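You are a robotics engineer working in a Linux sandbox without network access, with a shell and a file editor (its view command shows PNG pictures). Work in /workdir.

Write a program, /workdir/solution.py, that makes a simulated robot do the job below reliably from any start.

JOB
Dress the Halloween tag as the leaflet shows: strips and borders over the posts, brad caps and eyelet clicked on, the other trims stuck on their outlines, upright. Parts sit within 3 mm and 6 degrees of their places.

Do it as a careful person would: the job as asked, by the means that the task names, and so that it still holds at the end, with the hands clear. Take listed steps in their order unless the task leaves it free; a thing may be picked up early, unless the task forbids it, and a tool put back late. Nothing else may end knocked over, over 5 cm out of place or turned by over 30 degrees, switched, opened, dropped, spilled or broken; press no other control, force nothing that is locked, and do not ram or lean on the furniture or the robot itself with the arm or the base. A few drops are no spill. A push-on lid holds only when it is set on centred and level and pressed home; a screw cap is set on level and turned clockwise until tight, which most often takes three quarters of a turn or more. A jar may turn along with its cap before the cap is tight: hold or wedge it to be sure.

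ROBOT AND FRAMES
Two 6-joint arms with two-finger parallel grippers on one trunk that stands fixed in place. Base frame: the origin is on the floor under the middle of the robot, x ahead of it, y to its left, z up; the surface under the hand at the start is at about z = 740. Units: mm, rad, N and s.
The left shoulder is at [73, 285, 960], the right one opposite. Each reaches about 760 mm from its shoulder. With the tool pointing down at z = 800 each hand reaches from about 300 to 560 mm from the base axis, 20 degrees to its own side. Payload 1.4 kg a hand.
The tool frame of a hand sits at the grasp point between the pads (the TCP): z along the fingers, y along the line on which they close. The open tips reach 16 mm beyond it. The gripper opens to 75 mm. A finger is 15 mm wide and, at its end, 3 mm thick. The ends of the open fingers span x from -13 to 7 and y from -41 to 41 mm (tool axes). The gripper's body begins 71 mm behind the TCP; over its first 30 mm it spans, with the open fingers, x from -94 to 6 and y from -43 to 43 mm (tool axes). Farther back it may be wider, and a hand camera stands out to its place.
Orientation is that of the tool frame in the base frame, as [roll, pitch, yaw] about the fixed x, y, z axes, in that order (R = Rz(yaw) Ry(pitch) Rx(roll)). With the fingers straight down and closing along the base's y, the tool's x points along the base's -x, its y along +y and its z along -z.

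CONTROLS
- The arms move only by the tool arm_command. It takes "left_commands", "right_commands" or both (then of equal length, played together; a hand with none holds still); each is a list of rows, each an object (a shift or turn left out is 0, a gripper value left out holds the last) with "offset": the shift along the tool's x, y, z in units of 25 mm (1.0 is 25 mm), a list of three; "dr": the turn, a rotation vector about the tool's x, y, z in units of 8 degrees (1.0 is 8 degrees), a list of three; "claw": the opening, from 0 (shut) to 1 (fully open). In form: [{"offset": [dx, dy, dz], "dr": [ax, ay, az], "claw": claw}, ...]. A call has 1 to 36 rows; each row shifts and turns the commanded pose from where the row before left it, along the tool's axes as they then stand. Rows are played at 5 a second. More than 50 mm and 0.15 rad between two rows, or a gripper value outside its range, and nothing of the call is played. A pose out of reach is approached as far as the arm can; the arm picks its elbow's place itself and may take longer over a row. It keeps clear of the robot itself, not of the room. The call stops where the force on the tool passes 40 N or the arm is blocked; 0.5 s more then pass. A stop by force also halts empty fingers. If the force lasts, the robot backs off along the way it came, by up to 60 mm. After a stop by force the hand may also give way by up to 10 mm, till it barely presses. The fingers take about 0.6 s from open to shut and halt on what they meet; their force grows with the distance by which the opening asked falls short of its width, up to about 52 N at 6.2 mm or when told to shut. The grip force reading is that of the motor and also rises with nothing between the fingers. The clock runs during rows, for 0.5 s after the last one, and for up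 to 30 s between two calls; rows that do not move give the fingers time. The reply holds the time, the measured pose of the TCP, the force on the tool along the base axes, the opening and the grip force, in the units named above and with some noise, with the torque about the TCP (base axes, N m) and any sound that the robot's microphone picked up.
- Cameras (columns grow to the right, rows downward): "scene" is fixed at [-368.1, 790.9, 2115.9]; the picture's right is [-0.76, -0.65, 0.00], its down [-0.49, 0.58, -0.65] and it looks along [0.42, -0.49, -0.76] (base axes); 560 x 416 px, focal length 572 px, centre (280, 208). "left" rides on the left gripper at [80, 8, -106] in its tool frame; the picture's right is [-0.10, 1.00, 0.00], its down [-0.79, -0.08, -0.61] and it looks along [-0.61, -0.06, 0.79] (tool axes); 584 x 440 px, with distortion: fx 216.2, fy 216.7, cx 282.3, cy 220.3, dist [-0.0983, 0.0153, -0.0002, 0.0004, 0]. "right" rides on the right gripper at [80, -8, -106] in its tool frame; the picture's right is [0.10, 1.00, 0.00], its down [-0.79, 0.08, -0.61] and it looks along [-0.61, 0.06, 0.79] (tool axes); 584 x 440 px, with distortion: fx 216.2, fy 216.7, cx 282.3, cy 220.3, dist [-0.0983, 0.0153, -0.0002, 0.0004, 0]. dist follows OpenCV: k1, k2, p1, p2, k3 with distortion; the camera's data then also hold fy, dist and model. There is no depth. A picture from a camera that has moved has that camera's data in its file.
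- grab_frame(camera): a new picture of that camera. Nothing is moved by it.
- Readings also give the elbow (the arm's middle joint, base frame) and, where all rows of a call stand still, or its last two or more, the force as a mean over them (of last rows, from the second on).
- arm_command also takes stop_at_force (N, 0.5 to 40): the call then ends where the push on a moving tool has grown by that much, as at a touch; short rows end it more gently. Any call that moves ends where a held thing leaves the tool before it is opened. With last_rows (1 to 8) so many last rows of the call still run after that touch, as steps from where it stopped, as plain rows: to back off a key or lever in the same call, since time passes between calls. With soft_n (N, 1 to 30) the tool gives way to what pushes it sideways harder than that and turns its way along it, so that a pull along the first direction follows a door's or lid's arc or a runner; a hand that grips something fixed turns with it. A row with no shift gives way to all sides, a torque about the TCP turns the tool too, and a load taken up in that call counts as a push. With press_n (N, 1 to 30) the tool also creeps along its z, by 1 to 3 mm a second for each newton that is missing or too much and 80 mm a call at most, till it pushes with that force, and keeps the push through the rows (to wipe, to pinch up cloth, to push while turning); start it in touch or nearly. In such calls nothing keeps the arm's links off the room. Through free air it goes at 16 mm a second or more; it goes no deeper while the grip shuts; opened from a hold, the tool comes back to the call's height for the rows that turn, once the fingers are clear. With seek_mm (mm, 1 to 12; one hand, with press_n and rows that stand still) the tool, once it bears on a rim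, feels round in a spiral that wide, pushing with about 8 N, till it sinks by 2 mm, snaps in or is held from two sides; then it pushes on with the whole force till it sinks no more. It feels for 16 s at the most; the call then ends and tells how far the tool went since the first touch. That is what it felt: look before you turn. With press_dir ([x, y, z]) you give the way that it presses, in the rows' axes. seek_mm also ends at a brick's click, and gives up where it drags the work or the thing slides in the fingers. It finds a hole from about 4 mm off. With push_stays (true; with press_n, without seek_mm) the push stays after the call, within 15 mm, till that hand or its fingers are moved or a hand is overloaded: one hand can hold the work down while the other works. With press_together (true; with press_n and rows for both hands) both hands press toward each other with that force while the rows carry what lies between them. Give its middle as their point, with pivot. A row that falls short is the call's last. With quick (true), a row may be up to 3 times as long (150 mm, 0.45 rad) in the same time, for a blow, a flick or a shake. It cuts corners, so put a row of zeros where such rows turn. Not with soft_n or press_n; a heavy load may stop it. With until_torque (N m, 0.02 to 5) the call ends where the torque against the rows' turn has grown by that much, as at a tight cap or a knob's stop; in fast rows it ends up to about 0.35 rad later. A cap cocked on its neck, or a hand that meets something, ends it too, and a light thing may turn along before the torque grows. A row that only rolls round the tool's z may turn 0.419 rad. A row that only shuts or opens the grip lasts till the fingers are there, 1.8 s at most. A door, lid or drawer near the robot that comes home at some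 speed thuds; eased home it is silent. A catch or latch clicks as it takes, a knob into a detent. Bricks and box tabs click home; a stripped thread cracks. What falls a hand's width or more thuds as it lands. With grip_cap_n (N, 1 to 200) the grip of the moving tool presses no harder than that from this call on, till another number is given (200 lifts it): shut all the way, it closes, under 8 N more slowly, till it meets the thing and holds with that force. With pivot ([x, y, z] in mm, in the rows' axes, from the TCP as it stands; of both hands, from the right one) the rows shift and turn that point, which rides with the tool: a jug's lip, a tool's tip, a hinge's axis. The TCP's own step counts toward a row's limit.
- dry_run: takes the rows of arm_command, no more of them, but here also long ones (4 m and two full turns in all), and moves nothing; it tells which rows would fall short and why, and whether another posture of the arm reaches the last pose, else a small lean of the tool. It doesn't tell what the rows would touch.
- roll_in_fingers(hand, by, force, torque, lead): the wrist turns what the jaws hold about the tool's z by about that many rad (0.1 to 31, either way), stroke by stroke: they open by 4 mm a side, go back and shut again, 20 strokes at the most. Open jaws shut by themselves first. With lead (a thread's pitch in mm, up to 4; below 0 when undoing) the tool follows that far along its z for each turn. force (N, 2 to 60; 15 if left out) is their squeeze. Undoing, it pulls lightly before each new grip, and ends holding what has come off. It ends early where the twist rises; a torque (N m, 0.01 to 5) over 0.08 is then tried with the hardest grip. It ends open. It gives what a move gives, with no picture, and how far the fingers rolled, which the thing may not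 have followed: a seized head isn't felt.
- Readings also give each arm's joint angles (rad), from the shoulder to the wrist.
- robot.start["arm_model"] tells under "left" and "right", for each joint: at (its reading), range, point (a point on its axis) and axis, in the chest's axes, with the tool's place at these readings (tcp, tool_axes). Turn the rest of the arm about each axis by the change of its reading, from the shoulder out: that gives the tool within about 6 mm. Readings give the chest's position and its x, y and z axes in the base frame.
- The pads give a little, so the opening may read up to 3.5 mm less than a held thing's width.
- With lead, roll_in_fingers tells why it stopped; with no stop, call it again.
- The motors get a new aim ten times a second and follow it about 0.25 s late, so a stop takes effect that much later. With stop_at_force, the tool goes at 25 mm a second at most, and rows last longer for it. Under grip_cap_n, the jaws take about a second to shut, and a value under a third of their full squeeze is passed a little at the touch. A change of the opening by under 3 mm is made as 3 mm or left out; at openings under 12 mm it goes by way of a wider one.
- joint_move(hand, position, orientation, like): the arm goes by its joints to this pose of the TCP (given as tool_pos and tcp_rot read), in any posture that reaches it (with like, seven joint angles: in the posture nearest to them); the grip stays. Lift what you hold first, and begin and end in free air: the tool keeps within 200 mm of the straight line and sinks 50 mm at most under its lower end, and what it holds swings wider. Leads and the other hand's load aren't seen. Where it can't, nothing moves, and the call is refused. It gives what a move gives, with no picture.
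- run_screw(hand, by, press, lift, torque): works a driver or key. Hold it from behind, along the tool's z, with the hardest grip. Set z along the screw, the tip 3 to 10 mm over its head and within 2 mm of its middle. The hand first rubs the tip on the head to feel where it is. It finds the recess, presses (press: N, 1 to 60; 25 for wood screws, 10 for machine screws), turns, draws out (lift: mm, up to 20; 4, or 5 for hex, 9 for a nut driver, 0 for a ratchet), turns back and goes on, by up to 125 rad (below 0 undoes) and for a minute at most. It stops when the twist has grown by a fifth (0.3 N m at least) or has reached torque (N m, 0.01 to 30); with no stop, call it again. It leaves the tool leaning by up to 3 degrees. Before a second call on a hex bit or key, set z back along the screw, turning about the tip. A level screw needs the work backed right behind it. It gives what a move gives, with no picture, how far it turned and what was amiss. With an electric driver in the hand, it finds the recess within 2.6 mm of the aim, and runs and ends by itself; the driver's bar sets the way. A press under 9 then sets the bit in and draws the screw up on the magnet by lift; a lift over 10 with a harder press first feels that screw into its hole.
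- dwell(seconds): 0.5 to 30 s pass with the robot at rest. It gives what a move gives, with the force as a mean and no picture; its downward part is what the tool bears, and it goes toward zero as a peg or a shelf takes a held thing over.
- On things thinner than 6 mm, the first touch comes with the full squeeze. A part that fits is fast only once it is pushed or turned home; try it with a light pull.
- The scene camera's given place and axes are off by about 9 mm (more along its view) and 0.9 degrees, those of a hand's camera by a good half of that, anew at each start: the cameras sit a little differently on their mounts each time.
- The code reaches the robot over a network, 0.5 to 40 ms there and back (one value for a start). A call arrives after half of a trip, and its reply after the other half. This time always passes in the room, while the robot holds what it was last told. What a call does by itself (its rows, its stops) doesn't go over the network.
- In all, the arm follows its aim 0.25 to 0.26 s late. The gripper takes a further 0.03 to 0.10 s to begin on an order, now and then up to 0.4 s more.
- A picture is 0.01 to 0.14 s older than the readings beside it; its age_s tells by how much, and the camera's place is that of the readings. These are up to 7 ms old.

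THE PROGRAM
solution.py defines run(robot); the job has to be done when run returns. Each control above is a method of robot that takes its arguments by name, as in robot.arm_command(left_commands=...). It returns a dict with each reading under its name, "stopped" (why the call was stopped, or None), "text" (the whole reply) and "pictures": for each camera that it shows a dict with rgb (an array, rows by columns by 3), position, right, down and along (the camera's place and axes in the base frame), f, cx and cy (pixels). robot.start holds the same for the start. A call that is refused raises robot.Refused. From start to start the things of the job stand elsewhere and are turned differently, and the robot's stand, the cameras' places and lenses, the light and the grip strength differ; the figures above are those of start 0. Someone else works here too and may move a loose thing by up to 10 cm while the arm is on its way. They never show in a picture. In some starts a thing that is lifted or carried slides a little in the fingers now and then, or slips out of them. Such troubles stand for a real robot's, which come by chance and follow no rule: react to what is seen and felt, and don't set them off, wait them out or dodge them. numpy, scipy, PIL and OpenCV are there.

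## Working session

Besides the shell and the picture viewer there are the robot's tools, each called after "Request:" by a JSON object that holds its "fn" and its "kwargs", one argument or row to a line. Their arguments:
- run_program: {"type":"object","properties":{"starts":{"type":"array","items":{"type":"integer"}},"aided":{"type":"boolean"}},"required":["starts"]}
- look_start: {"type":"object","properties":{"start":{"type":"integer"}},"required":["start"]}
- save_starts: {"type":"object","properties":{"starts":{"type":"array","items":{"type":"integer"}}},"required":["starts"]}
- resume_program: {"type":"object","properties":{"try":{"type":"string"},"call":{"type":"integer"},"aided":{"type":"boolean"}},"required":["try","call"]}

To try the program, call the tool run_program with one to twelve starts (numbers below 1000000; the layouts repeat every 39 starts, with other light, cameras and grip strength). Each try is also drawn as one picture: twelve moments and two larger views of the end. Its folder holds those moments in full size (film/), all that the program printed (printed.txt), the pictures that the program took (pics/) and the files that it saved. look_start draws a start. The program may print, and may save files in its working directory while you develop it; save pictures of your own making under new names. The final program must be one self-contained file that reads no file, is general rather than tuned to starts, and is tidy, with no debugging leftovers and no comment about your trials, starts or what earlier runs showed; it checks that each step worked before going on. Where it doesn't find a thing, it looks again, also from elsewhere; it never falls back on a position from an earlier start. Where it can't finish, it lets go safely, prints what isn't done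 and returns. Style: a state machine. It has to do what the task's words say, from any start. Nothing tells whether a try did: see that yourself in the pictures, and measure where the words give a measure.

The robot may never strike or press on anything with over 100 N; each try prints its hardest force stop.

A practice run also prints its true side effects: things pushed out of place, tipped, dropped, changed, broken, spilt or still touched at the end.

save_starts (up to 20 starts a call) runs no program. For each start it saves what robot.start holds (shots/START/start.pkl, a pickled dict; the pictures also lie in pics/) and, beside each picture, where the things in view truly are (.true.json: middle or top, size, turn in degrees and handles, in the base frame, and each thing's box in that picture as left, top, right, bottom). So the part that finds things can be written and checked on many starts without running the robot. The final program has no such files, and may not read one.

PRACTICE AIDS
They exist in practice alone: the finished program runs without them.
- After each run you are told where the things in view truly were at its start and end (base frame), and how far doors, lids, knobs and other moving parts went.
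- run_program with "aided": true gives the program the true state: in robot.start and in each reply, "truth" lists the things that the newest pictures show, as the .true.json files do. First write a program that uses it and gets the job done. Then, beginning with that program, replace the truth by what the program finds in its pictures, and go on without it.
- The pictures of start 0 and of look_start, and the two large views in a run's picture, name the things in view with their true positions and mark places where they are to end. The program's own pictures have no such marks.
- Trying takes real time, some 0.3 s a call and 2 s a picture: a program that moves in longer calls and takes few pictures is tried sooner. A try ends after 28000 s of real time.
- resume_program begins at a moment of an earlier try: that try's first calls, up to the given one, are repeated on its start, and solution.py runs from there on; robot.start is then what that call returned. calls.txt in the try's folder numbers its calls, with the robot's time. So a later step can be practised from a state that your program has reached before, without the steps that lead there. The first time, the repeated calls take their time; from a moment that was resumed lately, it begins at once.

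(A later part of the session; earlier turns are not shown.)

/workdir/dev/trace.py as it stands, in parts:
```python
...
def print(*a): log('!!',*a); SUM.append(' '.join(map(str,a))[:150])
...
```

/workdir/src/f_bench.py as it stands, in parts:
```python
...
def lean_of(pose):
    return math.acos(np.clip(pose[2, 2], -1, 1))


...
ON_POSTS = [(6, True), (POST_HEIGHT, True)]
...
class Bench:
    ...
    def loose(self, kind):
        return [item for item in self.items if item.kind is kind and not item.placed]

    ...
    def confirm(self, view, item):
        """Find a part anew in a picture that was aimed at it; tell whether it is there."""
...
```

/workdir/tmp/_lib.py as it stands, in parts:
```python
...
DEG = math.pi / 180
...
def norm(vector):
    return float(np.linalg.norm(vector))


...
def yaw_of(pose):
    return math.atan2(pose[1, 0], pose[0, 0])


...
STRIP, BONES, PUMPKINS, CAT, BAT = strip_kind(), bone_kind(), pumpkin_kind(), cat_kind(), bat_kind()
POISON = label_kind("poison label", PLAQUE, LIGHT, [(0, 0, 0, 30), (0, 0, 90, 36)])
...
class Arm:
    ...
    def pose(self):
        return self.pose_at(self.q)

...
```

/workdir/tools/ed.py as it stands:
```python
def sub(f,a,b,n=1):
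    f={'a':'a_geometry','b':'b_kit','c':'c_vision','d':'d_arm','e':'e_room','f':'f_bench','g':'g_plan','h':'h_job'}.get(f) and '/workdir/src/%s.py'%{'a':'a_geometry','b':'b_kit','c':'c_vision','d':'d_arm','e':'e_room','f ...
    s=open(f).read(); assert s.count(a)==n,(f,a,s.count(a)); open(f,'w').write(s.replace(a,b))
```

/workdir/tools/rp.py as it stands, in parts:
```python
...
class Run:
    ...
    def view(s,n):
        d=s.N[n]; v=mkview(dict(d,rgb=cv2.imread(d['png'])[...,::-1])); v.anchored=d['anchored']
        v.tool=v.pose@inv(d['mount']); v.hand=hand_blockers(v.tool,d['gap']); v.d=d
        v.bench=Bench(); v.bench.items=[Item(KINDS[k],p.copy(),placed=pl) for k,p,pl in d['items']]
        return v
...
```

Request:
{"fn": "run_program", "kwargs": {
  "starts": [548,553,563,561,565,569,555,550,562,571,560,581]
}}

```text
start 548: the program ran to its end; ended at 65 s after 49 calls; force stops 0; side effects: none; picture: runs/048_start548/film.png
truly, at the start (base frame, mm): glitter strip middle [490.0, 190.0, 757.0], turned -90.0 degrees; glitter strip middle [490.0, -20.0, 757.0], turned -90.0 degrees; pumpkin border middle [590.0, 315.0, 757.0], turned -90.0 degrees; bone border middle [525.0, 315.0, 757.0], turned -90.0 degrees; cat picture middle [450.0, 315.0, 759.0], turned -90.0 degrees; poison label middle [585.0, -105.0, 760.0], turned -90.0 degrees; venom label middle [585.0, -185.0, 760.0], turned -90.0 degrees; paper rosette middle [452.0, -98.0, 755.0], turned 87.0 degrees; paper rosette middle [516.0, -198.0, 763.0], turned -167.0 degrees; paper rosette middle [464.0, -166.0, 755.0], turned 69.0 degrees; chipboard bat middle [366.0, 315.0, 760.0], turned -90.0 degrees; brad cap middle [282.0, 155.0, 746.0], turned -19.0 degrees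; brad cap middle [389.0, -58.0, 754.0], turned -45.0 degrees; brad cap middle [291.0, 67.0, 746.0], turned 45.0 degrees; brad cap middle [645.0, -286.0, 746.0], turned -41.0 degrees; tufted eyelet middle [460.0, -282.0, 749.0], turned -87.0 degrees
truly, at the end (base frame, mm): glitter strip middle [490.0, 190.0, 757.0], turned -90.0 degrees; glitter strip middle [490.0, -20.0, 757.0], turned -90.0 degrees; pumpkin border middle [590.0, 315.0, 757.0], turned -90.0 degrees; bone border middle [525.0, 315.0, 757.0], turned -90.0 degrees; cat picture middle [450.0, 315.0, 759.0], turned -90.0 degrees; poison label middle [585.0, -105.0, 760.0], turned -90.0 degrees; venom label middle [585.0, -185.0, 760.0], turned -90.0 degrees; paper rosette middle [452.0, -98.0, 755.0], turned 87.0 degrees; paper rosette middle [516.0, -198.0, 763.0], turned -167.0 degrees; paper rosette middle [464.0, -166.0, 755.0], turned 69.0 degrees; brad cap middle [389.0, -58.0, 754.0], turned -45.0 degrees; brad cap middle [291.0, 67.0, 746.0], turned 45.0 degrees; brad cap middle [645.0, -286.0, 746.0], turned -41.0 degrees; tufted eyelet middle [460.0, -282.0, 749.0], turned -87.0 degrees; jumbo tag middle [490.0, 85.0, 756.0], turned -90.0 degrees; tag project board middle [475.0, 85.0, 748.0], turned -90.0 degrees
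.bench.confirm(view, item)
                                                                     ~~~~~~~~~~~~~~~~~~^^^^^^^^^^^^
  File "solution.py", line 2275, in g
    r=f(s,*a,**k); after(s,r,*a,**k); return r
  File "solution.py", line 1394, in confirm
    pose = self.seek(view, item, item.pose[:3, 3])
  File "solution.py", line 1378, in seek
    for level, propped in FLAT_RESTS + ON_POSTS * (kind.tips < 0 and abs(found[1, 3]) < 80):
                                       ~~~~~~~~~^~~~~~~~~~~~~~~~~~~~~~~~~~~~~~~~~~~~~~~~~~~
TypeError: can't multiply sequence by non-int of type 'numpy.bool'

calls 49 sim 65 real 127 cpu 7 tries [1, 0, 0, 0, 0, 0, 0, 0, 0]

start 553: the program ran to its end; ended at 62 s after 49 calls; force stops 0; side effects: none; picture: runs/048_start553/film.png
truly, at the start (base frame, mm): glitter strip middle [490.0, 90.0, 757.0], turned -90.0 degrees; glitter strip middle [490.0, -120.0, 757.0], turned -90.0 degrees; pumpkin border middle [590.0, 215.0, 757.0], turned -90.0 degrees; bone border middle [525.0, 215.0, 757.0], turned -90.0 degrees; cat picture middle [450.0, 215.0, 759.0], turned -90.0 degrees; poison label middle [585.0, -205.0, 760.0], turned -90.0 degrees; venom label middle [585.0, -285.0, 760.0], turned -90.0 degrees; paper rosette middle [519.0, -159.0, 755.0], turned -84.0 degrees; paper rosette middle [452.0, -284.0, 755.0], turned -41.0 degrees; paper rosette middle [526.0, -261.0, 757.0], turned -12.0 degrees; chipboard bat middle [366.0, 215.0, 760.0], turned -90.0 degrees; brad cap middle [622.0, -293.0, 754.0], turned 163.0 degrees; brad cap middle [445.0, -178.0, 754.0], turned 37.0 degrees; brad cap middle [560.0, -368.0, 746.0], turned -157.0 degrees; brad cap middle [628.0, -367.0, 746.0], turned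 141.0 degrees; tufted eyelet middle [335.0, -70.0, 757.0], turned 52.0 degrees
truly, at the end (base frame, mm): glitter strip middle [490.0, 90.0, 757.0], turned -90.0 degrees; glitter strip middle [490.0, -120.0, 757.0], turned -90.0 degrees; pumpkin border middle [590.0, 215.0, 757.0], turned -90.0 degrees; bone border middle [525.0, 215.0, 757.0], turned -90.0 degrees; cat picture middle [450.0, 215.0, 759.0], turned -90.0 degrees; poison label middle [585.0, -205.0, 760.0], turned -90.0 degrees; venom label middle [585.0, -285.0, 760.0], turned -90.0 degrees; paper rosette middle [519.0, -159.0, 755.0], turned -84.0 degrees; paper rosette middle [452.0, -284.0, 755.0], turned -41.0 degrees; paper rosette middle [526.0, -261.0, 757.0], turned -12.0 degrees; chipboard bat middle [366.0, 215.0, 760.0], turned -90.0 degrees; brad cap middle [622.0, -293.0, 754.0], turned 163.0 degrees; brad cap middle [445.0, -178.0, 754.0], turned 37.0 degrees; brad cap middle [560.0, -368.0, 746.0], turned -157.0 degrees; brad cap middle [628.0, -367.0, 746.0], turned 141.0 degrees; tufted eyelet middle [335.0, -70.0, 757.0], turned 52.0 degrees
.bench.confirm(view, item)
                                                                     ~~~~~~~~~~~~~~~~~~^^^^^^^^^^^^
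  File "solution.py", line 2275, in g
    r=f(s,*a,**k); after(s,r,*a,**k); return r
  File "solution.py", line 1394, in confirm
    pose = self.seek(view, item, item.pose[:3, 3])
  File "solution.py", line 1378, in seek
    for level, propped in FLAT_RESTS + ON_POSTS * (kind.tips < 0 and abs(found[1, 3]) < 80):
                                       ~~~~~~~~~^~~~~~~~~~~~~~~~~~~~~~~~~~~~~~~~~~~~~~~~~~~
TypeError: can't multiply sequence by non-int of type 'numpy.bool'

calls 49 sim 62 real 111 cpu 7 tries [1, 0, 0, 0, 0, 0, 0, 0, 0]

start 563: the program ran to its end; ended at 58 s after 43 calls; force stops 0; side effects: none; picture: runs/048_start563/film.png
truly, at the start (base frame, mm): glitter strip middle [390.0, 190.0, 757.0], turned -90.0 degrees; glitter strip middle [390.0, -20.0, 757.0], turned -90.0 degrees; pumpkin border middle [490.0, 315.0, 757.0], turned -90.0 degrees; bone border middle [425.0, 315.0, 757.0], turned -90.0 degrees; cat picture middle [350.0, 315.0, 759.0], turned -90.0 degrees; poison label middle [485.0, -105.0, 760.0], turned -90.0 degrees; venom label middle [485.0, -185.0, 760.0], turned -90.0 degrees; paper rosette middle [389.0, -108.0, 755.0], turned -4.0 degrees; paper rosette middle [357.0, -185.0, 755.0], turned 125.0 degrees; paper rosette middle [410.0, -205.0, 763.0], turned -90.0 degrees; chipboard bat middle [266.0, 315.0, 760.0], turned -90.0 degrees; brad cap middle [444.0, -316.0, 746.0], turned 10.0 degrees; brad cap middle [259.0, -182.0, 754.0], turned 21.0 degrees; brad cap middle [178.0, -86.0, 746.0], turned -125.0 degrees; brad cap middle [282.0, -306.0, 746.0], turned 122.0 degrees; tufted eyelet middle [298.0, -104.0, 757.0], turned -166.0 degrees
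truly, at the end (base frame, mm): glitter strip middle [390.0, 190.0, 757.0], turned -90.0 degrees; glitter strip middle [390.0, -20.0, 757.0], turned -90.0 degrees; pumpkin border middle [490.0, 315.0, 757.0], turned -90.0 degrees; bone border middle [425.0, 315.0, 757.0], turned -90.0 degrees; cat picture middle [350.0, 315.0, 759.0], turned -90.0 degrees; poison label middle [485.0, -105.0, 760.0], turned -90.0 degrees; venom label middle [485.0, -185.0, 760.0], turned -90.0 degrees; paper rosette middle [389.0, -108.0, 755.0], turned -4.0 degrees; paper rosette middle [357.0, -185.0, 755.0], turned 125.0 degrees; paper rosette middle [410.0, -205.0, 763.0], turned -90.0 degrees; chipboard bat middle [266.0, 315.0, 760.0], turned -90.0 degrees; brad cap middle [444.0, -316.0, 746.0], turned 10.0 degrees; brad cap middle [259.0, -182.0, 754.0], turned 21.0 degrees; brad cap middle [178.0, -86.0, 746.0], turned -125.0 degrees; brad cap middle [282.0, -306.0, 746.0], turned 122.0 degrees; tufted eyelet middle [298.0, -104.0, 757.0], turned -166.0 degrees
.bench.confirm(view, item)
                                                                     ~~~~~~~~~~~~~~~~~~^^^^^^^^^^^^
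  File "solution.py", line 2275, in g
    r=f(s,*a,**k); after(s,r,*a,**k); return r
  File "solution.py", line 1394, in confirm
    pose = self.seek(view, item, item.pose[:3, 3])
  File "solution.py", line 1378, in seek
    for level, propped in FLAT_RESTS + ON_POSTS * (kind.tips < 0 and abs(found[1, 3]) < 80):
                                       ~~~~~~~~~^~~~~~~~~~~~~~~~~~~~~~~~~~~~~~~~~~~~~~~~~~~
TypeError: can't multiply sequence by non-int of type 'numpy.bool'

calls 43 sim 58 real 90 cpu 5 tries [1, 0, 0, 0, 0, 0, 0, 0, 0]

start 561: the program ran to its end; ended at 52 s after 40 calls; force stops 0; side effects: none; picture: runs/048_start561/film.png
truly, at the start (base frame, mm): glitter strip middle [390.0, 140.0, 757.0], turned -90.0 degrees; glitter strip middle [390.0, -70.0, 757.0], turned -90.0 degrees; pumpkin border middle [490.0, 265.0, 757.0], turned -90.0 degrees; bone border middle [425.0, 265.0, 757.0], turned -90.0 degrees; cat picture middle [350.0, 265.0, 759.0], turned -90.0 degrees; poison label middle [485.0, -155.0, 760.0], turned -90.0 degrees; venom label middle [485.0, -235.0, 760.0], turned -90.0 degrees; paper rosette middle [374.0, -178.0, 755.0], turned -80.0 degrees; paper rosette middle [415.0, -235.0, 757.0], turned 88.0 degrees; paper rosette middle [363.0, -236.0, 755.0], turned 70.0 degrees; chipboard bat middle [266.0, 265.0, 760.0], turned -90.0 degrees; brad cap middle [296.0, -190.0, 754.0], turned 127.0 degrees; brad cap middle [413.0, -290.0, 754.0], turned 164.0 degrees; brad cap middle [228.0, 62.0, 754.0], turned 43.0 degrees; brad cap middle [240.0, -103.0, 754.0], turned -49.0 degrees; tufted eyelet middle [198.0, -106.0, 749.0], turned -168.0 degrees
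truly, at the end (base frame, mm): glitter strip middle [390.0, 140.0, 757.0], turned -90.0 degrees; glitter strip middle [390.0, -70.0, 757.0], turned -90.0 degrees; pumpkin border middle [490.0, 265.0, 757.0], turned -90.0 degrees; bone border middle [425.0, 265.0, 757.0], turned -90.0 degrees; cat picture middle [350.0, 265.0, 759.0], turned -90.0 degrees; poison label middle [485.0, -155.0, 760.0], turned -90.0 degrees; venom label middle [485.0, -235.0, 760.0], turned -90.0 degrees; paper rosette middle [374.0, -178.0, 755.0], turned -80.0 degrees; paper rosette middle [415.0, -235.0, 757.0], turned 88.0 degrees; paper rosette middle [363.0, -236.0, 755.0], turned 70.0 degrees; brad cap middle [296.0, -190.0, 754.0], turned 127.0 degrees; brad cap middle [413.0, -290.0, 754.0], turned 164.0 degrees; brad cap middle [228.0, 62.0, 754.0], turned 43.0 degrees; brad cap middle [240.0, -103.0, 754.0], turned -49.0 degrees; tufted eyelet middle [198.0, -106.0, 749.0], turned -168.0 degrees; jumbo tag middle [390.0, 35.0, 756.0], turned -90.0 degrees
.bench.confirm(view, item)
                                                                     ~~~~~~~~~~~~~~~~~~^^^^^^^^^^^^
  File "solution.py", line 2275, in g
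    r=f(s,*a,**k); after(s,r,*a,**k); return r
  File "solution.py", line 1394, in confirm
    pose = self.seek(view, item, item.pose[:3, 3])
  File "solution.py", line 1378, in seek
    for level, propped in FLAT_RESTS + ON_POSTS * (kind.tips < 0 and abs(found[1, 3]) < 80):
                                       ~~~~~~~~~^~~~~~~~~~~~~~~~~~~~~~~~~~~~~~~~~~~~~~~~~~~
TypeError: can't multiply sequence by non-int of type 'numpy.bool'

calls 40 sim 52 real 108 cpu 7 tries [1, 0, 0, 0, 0, 0, 0, 0, 0]

start 565: the program ran to its end; ended at 61 s after 49 calls; force stops 0; side effects: none; picture: runs/048_start565/film.png
truly, at the start (base frame, mm): glitter strip middle [390.0, 90.0, 757.0], turned -90.0 degrees; glitter strip middle [390.0, -120.0, 757.0], turned -90.0 degrees; pumpkin border middle [490.0, 215.0, 757.0], turned -90.0 degrees; bone border middle [425.0, 215.0, 757.0], turned -90.0 degrees; cat picture middle [350.0, 215.0, 759.0], turned -90.0 degrees; poison label middle [485.0, -205.0, 760.0], turned -90.0 degrees; venom label middle [485.0, -285.0, 760.0], turned -90.0 degrees; paper rosette middle [383.0, -163.0, 755.0], turned 2.0 degrees; paper rosette middle [392.0, -251.0, 758.0], turned -130.0 degrees; paper rosette middle [410.0, -305.0, 763.0], turned -90.0 degrees; chipboard bat middle [266.0, 215.0, 760.0], turned -90.0 degrees; brad cap middle [217.0, 51.0, 754.0], turned -148.0 degrees; brad cap middle [217.0, -190.0, 754.0], turned -90.0 degrees; brad cap middle [318.0, -328.0, 754.0], turned 179.0 degrees; brad cap middle [254.0, -116.0, 754.0], turned -41.0 degrees; tufted eyelet middle [528.0, -296.0, 757.0], turned 162.0 degrees
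truly, at the end (base frame, mm): glitter strip middle [390.0, 90.0, 757.0], turned -90.0 degrees; glitter strip middle [390.0, -120.0, 757.0], turned -90.0 degrees; pumpkin border middle [490.0, 215.0, 757.0], turned -90.0 degrees; bone border middle [425.0, 215.0, 757.0], turned -90.0 degrees; cat picture middle [350.0, 215.0, 759.0], turned -90.0 degrees; poison label middle [485.0, -205.0, 760.0], turned -90.0 degrees; venom label middle [485.0, -285.0, 760.0], turned -90.0 degrees; paper rosette middle [383.0, -163.0, 755.0], turned 2.0 degrees; paper rosette middle [392.0, -251.0, 758.0], turned -130.0 degrees; paper rosette middle [410.0, -305.0, 763.0], turned -90.0 degrees; chipboard bat middle [266.0, 215.0, 760.0], turned -90.0 degrees; brad cap middle [217.0, 51.0, 754.0], turned -148.0 degrees; brad cap middle [217.0, -190.0, 754.0], turned -90.0 degrees; brad cap middle [318.0, -328.0, 754.0], turned 179.0 degrees; brad cap middle [254.0, -116.0, 754.0], turned -41.0 degrees; tufted eyelet middle [528.0, -296.0, 757.0], turned 162.0 degrees
.bench.confirm(view, item)
                                                                     ~~~~~~~~~~~~~~~~~~^^^^^^^^^^^^
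  File "solution.py", line 2275, in g
    r=f(s,*a,**k); after(s,r,*a,**k); return r
  File "solution.py", line 1394, in confirm
    pose = self.seek(view, item, item.pose[:3, 3])
  File "solution.py", line 1378, in seek
    for level, propped in FLAT_RESTS + ON_POSTS * (kind.tips < 0 and abs(found[1, 3]) < 80):
                                       ~~~~~~~~~^~~~~~~~~~~~~~~~~~~~~~~~~~~~~~~~~~~~~~~~~~~
TypeError: can't multiply sequence by non-int of type 'numpy.bool'

calls 49 sim 62 real 123 cpu 7 tries [1, 0, 0, 0, 0, 0, 0, 0, 0]

start 569: the program ran to its end; ended at 63 s after 49 calls; force stops 0; side effects: none; picture: runs/048_start569/film.png
truly, at the start (base frame, mm): glitter strip middle [440.0, 140.0, 757.0], turned -90.0 degrees; glitter strip middle [440.0, -70.0, 757.0], turned -90.0 degrees; pumpkin border middle [540.0, 265.0, 757.0], turned -90.0 degrees; bone border middle [475.0, 265.0, 757.0], turned -90.0 degrees; cat picture middle [400.0, 265.0, 759.0], turned -90.0 degrees; poison label middle [535.0, -155.0, 760.0], turned -90.0 degrees; venom label middle [535.0, -235.0, 760.0], turned -90.0 degrees; paper rosette middle [400.0, -105.0, 755.0], turned -68.0 degrees; paper rosette middle [439.0, -196.0, 755.0], turned -108.0 degrees; paper rosette middle [428.0, -245.0, 755.0], turned 4.0 degrees; chipboard bat middle [316.0, 265.0, 760.0], turned -90.0 degrees; brad cap middle [230.0, -11.0, 746.0], turned -54.0 degrees; brad cap middle [232.0, 133.0, 746.0], turned -22.0 degrees; brad cap middle [679.0, -214.0, 746.0], turned -83.0 degrees; brad cap middle [537.0, -294.0, 754.0], turned 24.0 degrees; tufted eyelet middle [435.0, -331.0, 749.0], turned 134.0 degrees
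truly, at the end (base frame, mm): glitter strip middle [440.0, 140.0, 757.0], turned -90.0 degrees; glitter strip middle [440.0, -70.0, 757.0], turned -90.0 degrees; pumpkin border middle [540.0, 265.0, 757.0], turned -90.0 degrees; bone border middle [475.0, 265.0, 757.0], turned -90.0 degrees; cat picture middle [400.0, 265.0, 759.0], turned -90.0 degrees; poison label middle [535.0, -155.0, 760.0], turned -90.0 degrees; venom label middle [535.0, -235.0, 760.0], turned -90.0 degrees; paper rosette middle [400.0, -105.0, 755.0], turned -68.0 degrees; paper rosette middle [439.0, -196.0, 755.0], turned -108.0 degrees; paper rosette middle [428.0, -245.0, 755.0], turned 4.0 degrees; chipboard bat middle [316.0, 265.0, 760.0], turned -90.0 degrees; brad cap middle [230.0, -11.0, 746.0], turned -54.0 degrees; brad cap middle [679.0, -214.0, 746.0], turned -83.0 degrees; brad cap middle [537.0, -294.0, 754.0], turned 24.0 degrees; tufted eyelet middle [435.0, -331.0, 749.0], turned 134.0 degrees; jumbo tag middle [440.0, 35.0, 756.0], turned -90.0 degrees
.bench.confirm(view, item)
                                                                     ~~~~~~~~~~~~~~~~~~^^^^^^^^^^^^
  File "solution.py", line 2275, in g
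    r=f(s,*a,**k); after(s,r,*a,**k); return r
  File "solution.py", line 1394, in confirm
    pose = self.seek(view, item, item.pose[:3, 3])
  File "solution.py", line 1378, in seek
    for level, propped in FLAT_RESTS + ON_POSTS * (kind.tips < 0 and abs(found[1, 3]) < 80):
                                       ~~~~~~~~~^~~~~~~~~~~~~~~~~~~~~~~~~~~~~~~~~~~~~~~~~~~
TypeError: can't multiply sequence by non-int of type 'numpy.bool'

calls 49 sim 63 real 100 cpu 7 tries [1, 0, 0, 0, 0, 0, 0, 0, 0]

start 555: the program ran to its end; ended at 53 s after 40 calls; force stops 0; side effects: none; picture: runs/048_start555/film.png
truly, at the start (base frame, mm): glitter strip middle [540.0, 90.0, 757.0], turned -90.0 degrees; glitter strip middle [540.0, -120.0, 757.0], turned -90.0 degrees; pumpkin border middle [640.0, 215.0, 757.0], turned -90.0 degrees; bone border middle [575.0, 215.0, 757.0], turned -90.0 degrees; cat picture middle [500.0, 215.0, 759.0], turned -90.0 degrees; poison label middle [635.0, -205.0, 760.0], turned -90.0 degrees; venom label middle [635.0, -285.0, 760.0], turned -90.0 degrees; paper rosette middle [513.0, -145.0, 755.0], turned 108.0 degrees; paper rosette middle [503.0, -274.0, 755.0], turned -174.0 degrees; paper rosette middle [560.0, -305.0, 763.0], turned -90.0 degrees; chipboard bat middle [416.0, 215.0, 760.0], turned -90.0 degrees; brad cap middle [428.0, -155.0, 754.0], turned -143.0 degrees; brad cap middle [330.0, 96.0, 746.0], turned 16.0 degrees; brad cap middle [337.0, -209.0, 746.0], turned 75.0 degrees; brad cap middle [366.0, -391.0, 746.0], turned 88.0 degrees; tufted eyelet middle [376.0, -18.0, 757.0], turned -90.0 degrees
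truly, at the end (base frame, mm): glitter strip middle [540.0, 90.0, 757.0], turned -90.0 degrees; glitter strip middle [540.0, -120.0, 757.0], turned -90.0 degrees; pumpkin border middle [640.0, 215.0, 757.0], turned -90.0 degrees; bone border middle [575.0, 215.0, 757.0], turned -90.0 degrees; cat picture middle [500.0, 215.0, 759.0], turned -90.0 degrees; poison label middle [635.0, -205.0, 760.0], turned -90.0 degrees; venom label middle [635.0, -285.0, 760.0], turned -90.0 degrees; paper rosette middle [513.0, -145.0, 755.0], turned 108.0 degrees; paper rosette middle [503.0, -274.0, 755.0], turned -174.0 degrees; paper rosette middle [560.0, -305.0, 763.0], turned -90.0 degrees; chipboard bat middle [416.0, 215.0, 760.0], turned -90.0 degrees; brad cap middle [428.0, -155.0, 754.0], turned -143.0 degrees; brad cap middle [330.0, 96.0, 746.0], turned 16.0 degrees; brad cap middle [337.0, -209.0, 746.0], turned 75.0 degrees; tufted eyelet middle [376.0, -18.0, 757.0], turned -90.0 degrees; jumbo tag middle [540.0, -15.0, 756.0], turned -90.0 degrees
.bench.confirm(view, item)
                                                                     ~~~~~~~~~~~~~~~~~~^^^^^^^^^^^^
  File "solution.py", line 2275, in g
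    r=f(s,*a,**k); after(s,r,*a,**k); return r
  File "solution.py", line 1394, in confirm
    pose = self.seek(view, item, item.pose[:3, 3])
  File "solution.py", line 1378, in seek
    for level, propped in FLAT_RESTS + ON_POSTS * (kind.tips < 0 and abs(found[1, 3]) < 80):
                                       ~~~~~~~~~^~~~~~~~~~~~~~~~~~~~~~~~~~~~~~~~~~~~~~~~~~~
TypeError: can't multiply sequence by non-int of type 'numpy.bool'

calls 40 sim 53 real 98 cpu 7 tries [1, 0, 0, 0, 0, 0, 0, 0, 0, 0]

start 550: the program ran to its end; ended at 60 s after 46 calls; force stops 0; side effects: none; picture: runs/048_start550/film.png
truly, at the start (base frame, mm): glitter strip middle [540.0, 90.0, 757.0], turned -90.0 degrees; glitter strip middle [540.0, -120.0, 757.0], turned -90.0 degrees; pumpkin border middle [640.0, 215.0, 757.0], turned -90.0 degrees; bone border middle [575.0, 215.0, 757.0], turned -90.0 degrees; cat picture middle [500.0, 215.0, 759.0], turned -90.0 degrees; poison label middle [635.0, -205.0, 760.0], turned -90.0 degrees; venom label middle [635.0, -285.0, 760.0], turned -90.0 degrees; paper rosette middle [522.0, -201.0, 755.0], turned 178.0 degrees; paper rosette middle [560.0, -245.0, 763.0], turned -90.0 degrees; paper rosette middle [560.0, -305.0, 763.0], turned -90.0 degrees; chipboard bat middle [416.0, 215.0, 760.0], turned -90.0 degrees; brad cap middle [449.0, -195.0, 754.0], turned 131.0 degrees; brad cap middle [450.0, -247.0, 754.0], turned -12.0 degrees; brad cap middle [366.0, -322.0, 754.0], turned 57.0 degrees; brad cap middle [435.0, -370.0, 746.0], turned -82.0 degrees; tufted eyelet middle [409.0, -411.0, 749.0], turned 147.0 degrees
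truly, at the end (base frame, mm): glitter strip middle [540.0, 90.0, 757.0], turned -90.0 degrees; glitter strip middle [540.0, -120.0, 757.0], turned -90.0 degrees; pumpkin border middle [640.0, 215.0, 757.0], turned -90.0 degrees; bone border middle [575.0, 215.0, 757.0], turned -90.0 degrees; cat picture middle [500.0, 215.0, 759.0], turned -90.0 degrees; poison label middle [635.0, -205.0, 760.0], turned -90.0 degrees; venom label middle [635.0, -285.0, 760.0], turned -90.0 degrees; paper rosette middle [522.0, -201.0, 755.0], turned 178.0 degrees; paper rosette middle [560.0, -245.0, 763.0], turned -90.0 degrees; paper rosette middle [560.0, -305.0, 763.0], turned -90.0 degrees; chipboard bat middle [416.0, 215.0, 760.0], turned -90.0 degrees; brad cap middle [449.0, -195.0, 754.0], turned 131.0 degrees; brad cap middle [450.0, -247.0, 754.0], turned -12.0 degrees; brad cap middle [366.0, -322.0, 754.0], turned 57.0 degrees; brad cap middle [435.0, -370.0, 746.0], turned -82.0 degrees; tufted eyelet middle [409.0, -411.0, 749.0], turned 147.0 degrees
.bench.confirm(view, item)
                                                                     ~~~~~~~~~~~~~~~~~~^^^^^^^^^^^^
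  File "solution.py", line 2275, in g
    r=f(s,*a,**k); after(s,r,*a,**k); return r
  File "solution.py", line 1394, in confirm
    pose = self.seek(view, item, item.pose[:3, 3])
  File "solution.py", line 1378, in seek
    for level, propped in FLAT_RESTS + ON_POSTS * (kind.tips < 0 and abs(found[1, 3]) < 80):
                                       ~~~~~~~~~^~~~~~~~~~~~~~~~~~~~~~~~~~~~~~~~~~~~~~~~~~~
TypeError: can't multiply sequence by non-int of type 'numpy.bool'

calls 46 sim 60 real 108 cpu 7 tries [1, 0, 0, 0, 0, 0, 0, 0, 0, 0]

start 562: the program ran to its end; ended at 51 s after 40 calls; force stops 0; side effects: none; picture: runs/048_start562/film.png
truly, at the start (base frame, mm): glitter strip middle [540.0, 40.0, 757.0], turned -90.0 degrees; glitter strip middle [540.0, -170.0, 757.0], turned -90.0 degrees; pumpkin border middle [640.0, 165.0, 757.0], turned -90.0 degrees; bone border middle [575.0, 165.0, 757.0], turned -90.0 degrees; cat picture middle [500.0, 165.0, 759.0], turned -90.0 degrees; poison label middle [635.0, -255.0, 760.0], turned -90.0 degrees; venom label middle [635.0, -335.0, 760.0], turned -90.0 degrees; paper rosette middle [560.0, -235.0, 763.0], turned -90.0 degrees; paper rosette middle [560.0, -295.0, 763.0], turned -90.0 degrees; paper rosette middle [541.0, -346.0, 757.0], turned -19.0 degrees; chipboard bat middle [416.0, 165.0, 760.0], turned -90.0 degrees; brad cap middle [340.0, 8.0, 746.0], turned 33.0 degrees; brad cap middle [336.0, -139.0, 746.0], turned -76.0 degrees; brad cap middle [498.0, -259.0, 754.0], turned 100.0 degrees; brad cap middle [664.0, -202.0, 754.0], turned -128.0 degrees; tufted eyelet middle [434.0, -203.0, 757.0], turned 106.0 degrees
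truly, at the end (base frame, mm): glitter strip middle [540.0, 40.0, 757.0], turned -90.0 degrees; glitter strip middle [540.0, -170.0, 757.0], turned -90.0 degrees; pumpkin border middle [640.0, 165.0, 757.0], turned -90.0 degrees; bone border middle [575.0, 165.0, 757.0], turned -90.0 degrees; cat picture middle [500.0, 165.0, 759.0], turned -90.0 degrees; poison label middle [635.0, -255.0, 760.0], turned -90.0 degrees; venom label middle [635.0, -335.0, 760.0], turned -90.0 degrees; paper rosette middle [560.0, -235.0, 763.0], turned -90.0 degrees; paper rosette middle [560.0, -295.0, 763.0], turned -90.0 degrees; paper rosette middle [541.0, -346.0, 757.0], turned -19.0 degrees; chipboard bat middle [416.0, 165.0, 760.0], turned -90.0 degrees; brad cap middle [340.0, 8.0, 746.0], turned 33.0 degrees; brad cap middle [336.0, -139.0, 746.0], turned -76.0 degrees; brad cap middle [498.0, -259.0, 754.0], turned 100.0 degrees; brad cap middle [664.0, -202.0, 754.0], turned -128.0 degrees; tufted eyelet middle [434.0, -203.0, 757.0], turned 106.0 degrees
.bench.confirm(view, item)
                                                                     ~~~~~~~~~~~~~~~~~~^^^^^^^^^^^^
  File "solution.py", line 2275, in g
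    r=f(s,*a,**k); after(s,r,*a,**k); return r
  File "solution.py", line 1394, in confirm
    pose = self.seek(view, item, item.pose[:3, 3])
  File "solution.py", line 1378, in seek
    for level, propped in FLAT_RESTS + ON_POSTS * (kind.tips < 0 and abs(found[1, 3]) < 80):
                                       ~~~~~~~~~^~~~~~~~~~~~~~~~~~~~~~~~~~~~~~~~~~~~~~~~~~~
TypeError: can't multiply sequence by non-int of type 'numpy.bool'

calls 40 sim 51 real 80 cpu 6 tries [1, 0, 0, 0, 0, 0, 0, 0, 0, 0]

start 571: the program ran to its end; ended at 58 s after 43 calls; force stops 0; side effects: none; picture: runs/048_start571/film.png
truly, at the start (base frame, mm): glitter strip middle [540.0, 90.0, 757.0], turned -90.0 degrees; glitter strip middle [540.0, -120.0, 757.0], turned -90.0 degrees; pumpkin border middle [640.0, 215.0, 757.0], turned -90.0 degrees; bone border middle [575.0, 215.0, 757.0], turned -90.0 degrees; cat picture middle [500.0, 215.0, 759.0], turned -90.0 degrees; poison label middle [635.0, -205.0, 760.0], turned -90.0 degrees; venom label middle [635.0, -285.0, 760.0], turned -90.0 degrees; paper rosette middle [514.0, -211.0, 755.0], turned -34.0 degrees; paper rosette middle [560.0, -245.0, 763.0], turned -90.0 degrees; paper rosette middle [520.0, -305.0, 755.0], turned 18.0 degrees; chipboard bat middle [416.0, 215.0, 760.0], turned -90.0 degrees; brad cap middle [402.0, -142.0, 754.0], turned 22.0 degrees; brad cap middle [336.0, -71.0, 746.0], turned -145.0 degrees; brad cap middle [666.0, -122.0, 754.0], turned 14.0 degrees; brad cap middle [673.0, -304.0, 754.0], turned -129.0 degrees; tufted eyelet middle [437.0, -277.0, 757.0], turned 58.0 degrees
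truly, at the end (base frame, mm): glitter strip middle [540.0, 90.0, 757.0], turned -90.0 degrees; glitter strip middle [540.0, -120.0, 757.0], turned -90.0 degrees; pumpkin border middle [640.0, 215.0, 757.0], turned -90.0 degrees; bone border middle [575.0, 215.0, 757.0], turned -90.0 degrees; cat picture middle [500.0, 215.0, 759.0], turned -90.0 degrees; poison label middle [635.0, -205.0, 760.0], turned -90.0 degrees; venom label middle [635.0, -285.0, 760.0], turned -90.0 degrees; paper rosette middle [514.0, -211.0, 755.0], turned -34.0 degrees; paper rosette middle [560.0, -245.0, 763.0], turned -90.0 degrees; paper rosette middle [520.0, -305.0, 755.0], turned 18.0 degrees; chipboard bat middle [416.0, 215.0, 760.0], turned -90.0 degrees; brad cap middle [402.0, -142.0, 754.0], turned 22.0 degrees; brad cap middle [336.0, -71.0, 746.0], turned -145.0 degrees; brad cap middle [666.0, -122.0, 754.0], turned 14.0 degrees; brad cap middle [673.0, -304.0, 754.0], turned -129.0 degrees; tufted eyelet middle [437.0, -277.0, 757.0], turned 58.0 degrees
.bench.confirm(view, item)
                                                                     ~~~~~~~~~~~~~~~~~~^^^^^^^^^^^^
  File "solution.py", line 2275, in g
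    r=f(s,*a,**k); after(s,r,*a,**k); return r
  File "solution.py", line 1394, in confirm
    pose = self.seek(view, item, item.pose[:3, 3])
  File "solution.py", line 1378, in seek
    for level, propped in FLAT_RESTS + ON_POSTS * (kind.tips < 0 and abs(found[1, 3]) < 80):
                                       ~~~~~~~~~^~~~~~~~~~~~~~~~~~~~~~~~~~~~~~~~~~~~~~~~~~~
TypeError: can't multiply sequence by non-int of type 'numpy.bool'

calls 43 sim 58 real 104 cpu 6 tries [1, 0, 0, 0, 0, 0, 0, 0, 0, 0]

start 560: the program ran to its end; ended at 57 s after 43 calls; force stops 0; side effects: none; picture: runs/048_start560/film.png
truly, at the start (base frame, mm): glitter strip middle [490.0, 140.0, 757.0], turned -90.0 degrees; glitter strip middle [490.0, -70.0, 757.0], turned -90.0 degrees; pumpkin border middle [590.0, 265.0, 757.0], turned -90.0 degrees; bone border middle [525.0, 265.0, 757.0], turned -90.0 degrees; cat picture middle [450.0, 265.0, 759.0], turned -90.0 degrees; poison label middle [585.0, -155.0, 760.0], turned -90.0 degrees; venom label middle [585.0, -235.0, 760.0], turned -90.0 degrees; paper rosette middle [492.0, -111.0, 755.0], turned 113.0 degrees; paper rosette middle [486.0, -265.0, 755.0], turned -138.0 degrees; paper rosette middle [464.0, -202.0, 755.0], turned 34.0 degrees; chipboard bat middle [366.0, 265.0, 760.0], turned -90.0 degrees; brad cap middle [280.0, -9.0, 746.0], turned 160.0 degrees; brad cap middle [584.0, -316.0, 746.0], turned 160.0 degrees; brad cap middle [548.0, -198.0, 754.0], turned 120.0 degrees; brad cap middle [370.0, -336.0, 746.0], turned -50.0 degrees; tufted eyelet middle [350.0, 142.0, 757.0], turned 120.0 degrees
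truly, at the end (base frame, mm): glitter strip middle [490.0, 140.0, 757.0], turned -90.0 degrees; glitter strip middle [490.0, -70.0, 757.0], turned -90.0 degrees; pumpkin border middle [590.0, 265.0, 757.0], turned -90.0 degrees; bone border middle [525.0, 265.0, 757.0], turned -90.0 degrees; cat picture middle [450.0, 265.0, 759.0], turned -90.0 degrees; poison label middle [585.0, -155.0, 760.0], turned -90.0 degrees; venom label middle [585.0, -235.0, 760.0], turned -90.0 degrees; paper rosette middle [492.0, -111.0, 755.0], turned 113.0 degrees; paper rosette middle [486.0, -265.0, 755.0], turned -138.0 degrees; paper rosette middle [464.0, -202.0, 755.0], turned 34.0 degrees; chipboard bat middle [366.0, 265.0, 760.0], turned -90.0 degrees; brad cap middle [280.0, -9.0, 746.0], turned 160.0 degrees; brad cap middle [584.0, -316.0, 746.0], turned 160.0 degrees; brad cap middle [548.0, -198.0, 754.0], turned 120.0 degrees; brad cap middle [370.0, -336.0, 746.0], turned -50.0 degrees; tufted eyelet middle [350.0, 142.0, 757.0], turned 120.0 degrees
.bench.confirm(view, item)
                                                                     ~~~~~~~~~~~~~~~~~~^^^^^^^^^^^^
  File "solution.py", line 2275, in g
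    r=f(s,*a,**k); after(s,r,*a,**k); return r
  File "solution.py", line 1394, in confirm
    pose = self.seek(view, item, item.pose[:3, 3])
  File "solution.py", line 1378, in seek
    for level, propped in FLAT_RESTS + ON_POSTS * (kind.tips < 0 and abs(found[1, 3]) < 80):
                                       ~~~~~~~~~^~~~~~~~~~~~~~~~~~~~~~~~~~~~~~~~~~~~~~~~~~~
TypeError: can't multiply sequence by non-int of type 'numpy.bool'

calls 43 sim 57 real 114 cpu 6 tries [1, 0, 0, 0, 0, 0, 0, 0, 0]

start 581: the program ran to its end; ended at 50 s after 40 calls; force stops 0; side effects: none; picture: runs/048_start581/film.png
truly, at the start (base frame, mm): glitter strip middle [490.0, 140.0, 757.0], turned -90.0 degrees; glitter strip middle [490.0, -70.0, 757.0], turned -90.0 degrees; pumpkin border middle [590.0, 265.0, 757.0], turned -90.0 degrees; bone border middle [525.0, 265.0, 757.0], turned -90.0 degrees; cat picture middle [450.0, 265.0, 759.0], turned -90.0 degrees; poison label middle [585.0, -155.0, 760.0], turned -90.0 degrees; venom label middle [585.0, -235.0, 760.0], turned -90.0 degrees; paper rosette middle [493.0, -114.0, 755.0], turned 147.0 degrees; paper rosette middle [463.0, -215.0, 755.0], turned 17.0 degrees; paper rosette middle [513.0, -228.0, 755.0], turned 139.0 degrees; chipboard bat middle [366.0, 265.0, 760.0], turned -90.0 degrees; brad cap middle [291.0, -143.0, 746.0], turned -21.0 degrees; brad cap middle [521.0, -291.0, 754.0], turned 40.0 degrees; brad cap middle [416.0, -106.0, 754.0], turned -169.0 degrees; brad cap middle [341.0, 79.0, 754.0], turned -19.0 degrees; tufted eyelet middle [279.0, -70.0, 749.0], turned 110.0 degrees
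truly, at the end (base frame, mm): glitter strip middle [490.0, 140.0, 757.0], turned -90.0 degrees; glitter strip middle [490.0, -70.0, 757.0], turned -90.0 degrees; pumpkin border middle [590.0, 265.0, 757.0], turned -90.0 degrees; bone border middle [525.0, 265.0, 757.0], turned -90.0 degrees; cat picture middle [450.0, 265.0, 759.0], turned -90.0 degrees; poison label middle [585.0, -155.0, 760.0], turned -90.0 degrees; venom label middle [585.0, -235.0, 760.0], turned -90.0 degrees; paper rosette middle [493.0, -114.0, 755.0], turned 147.0 degrees; paper rosette middle [463.0, -215.0, 755.0], turned 17.0 degrees; paper rosette middle [513.0, -228.0, 755.0], turned 139.0 degrees; chipboard bat middle [366.0, 265.0, 760.0], turned -90.0 degrees; brad cap middle [291.0, -143.0, 746.0], turned -21.0 degrees; brad cap middle [521.0, -291.0, 754.0], turned 40.0 degrees; brad cap middle [416.0, -106.0, 754.0], turned -169.0 degrees; brad cap middle [341.0, 79.0, 754.0], turned -19.0 degrees; tufted eyelet middle [279.0, -70.0, 749.0], turned 110.0 degrees
.bench.confirm(view, item)
                                                                     ~~~~~~~~~~~~~~~~~~^^^^^^^^^^^^
  File "solution.py", line 2275, in g
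    r=f(s,*a,**k); after(s,r,*a,**k); return r
  File "solution.py", line 1394, in confirm
    pose = self.seek(view, item, item.pose[:3, 3])
  File "solution.py", line 1378, in seek
    for level, propped in FLAT_RESTS + ON_POSTS * (kind.tips < 0 and abs(found[1, 3]) < 80):
                                       ~~~~~~~~~^~~~~~~~~~~~~~~~~~~~~~~~~~~~~~~~~~~~~~~~~~~
TypeError: can't multiply sequence by non-int of type 'numpy.bool'

calls 40 sim 50 real 81 cpu 7 tries [1, 0, 0, 0, 0, 0, 0, 0, 0]
```

```bash
cd /workdir && cat > dev/e18.py <<'E'
from ed import sub
sub('f','ON_POSTS * (kind.tips < 0 and abs(found[1, 3]) < 80):','ON_POSTS * bool(kind.tips < 0 and abs(found[1, 3]) < 80):')
E
grep -c "ON_POSTS \* bool" src/f_bench.py || PYTHONPATH=tools python dev/e18.py; grep -n "\] \* \|) \* (.*==\|S \* " src/[f-h]*.py | cut -c1-190; cd tools; cat > d10.py <<'E'
from rp import *
for run,ns,kind in (('047_start516',(202,205,239,244),BONES),('047_start516',(94,),STRIP),('047_start516',(252,279),PUMPKINS),('047_start516',(524,),POISON)):
    R=Run(run)
    for n in ns:
        n=min((m for m in R.N if R.N[m]['state'] in('approach','choose')),key=lambda m:abs(m-n-2)); v=R.view(n); it=min(v.bench.loose(kind),key=lambda i:norm(i.middle-v.tool[:3,3])); t=time.time()
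        print(run,n,kind.name,v.bench.confirm(v,it),it.pose[:3,3],'lean %.1f yaw %.1f'%(lean_of(it.pose)/DEG,yaw_of(it.pose)/DEG),'%.1fs'%(time.time()-t))
E
python d10.py
```

```text
0
src/f_bench.py:50:    shifts = steps[:, None] * unit(pose[:3, 3] - eye)
src/f_bench.py:161:                       for corners in item.corners()] + [LEAFLET, FLOOR] + POST_BODIES * (hue == GOLD_HUE) for hue in HUES}
src/f_bench.py:210:            for level, propped in FLAT_RESTS + ON_POSTS * bool(kind.tips < 0 and abs(found[1, 3]) < 80):
src/g_plan.py:101:    samples = spots[:, None] + np.linspace(-0.5, 0.5, 7)[:, None] * (wall[1] - wall[0]) * upward(tilt)
src/g_plan.py:124:    rolls = [(0, 0), (0, 1.7)] + [(side * roll, lift) for side in (1, -1) for roll, lift in ROLLS] * (kind.tips < 0)
src/g_plan.py:158:    return sorted([*holds.values(), *end_holds(kind) * (lean == goal_lean == LYING[EYELET])], key=lambda hold: hold.cost)
src/g_plan.py:190:            return np.exp(((tools[:, :3, :3] * other[:3, :3]).sum((1, 2)) - 3) / 0.12 - (apart / 90) ** 2)
src/g_plan.py:220:        closing = unit(back[:3, 1] * (1, 1, 0))
src/g_plan.py:319:        tool = frame(point - rotation @ (mount[:3, 2] * distance + mount[:3, 3]), rotation)
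src/h_job.py:174:        return shifted(tool, (fit.pose - item.pose)[:3, 3] * (1, 1, 0) * fit.sure)
src/h_job.py:183:        self.missing += [item] * (not item.kind.round)
src/h_job.py:234:        for lesson in LESSONS * found:
src/h_job.py:240:                views += [view] * view.anchored
src/h_job.py:331:        slip = (tool[:3, 3] - arm.pose[:3, 3]) @ tool[:3, :3] * (1, 0, 1)
047_start516 205 bone border True [74.89  0.98  7.17] lean 4.3 yaw -1.9 0.7s
047_start516 208 bone border True [74.66  2.04  6.61] lean 4.4 yaw -1.8 0.7s
047_start516 239 bone border True [-16.49 -61.83  -2.04] lean 38.9 yaw 83.3 0.7s
047_start516 244 bone border True [75.71  0.05  2.95] lean 0.1 yaw 0.2 0.6s
047_start516 96 strip True [   0.13 -104.9     3.06] lean 0.1 yaw -0.0 0.5s
047_start516 254 pumpkin border True [101.03 230.39   3.06] lean 0.2 yaw -0.1 0.3s
047_start516 280 pumpkin border True [ 32.55 230.86   3.  ] lean 0.2 yaw -0.1 0.5s
047_start516 524 poison label True [  95.26 -190.93    3.01] lean 0.4 yaw 0.2 0.2s
```

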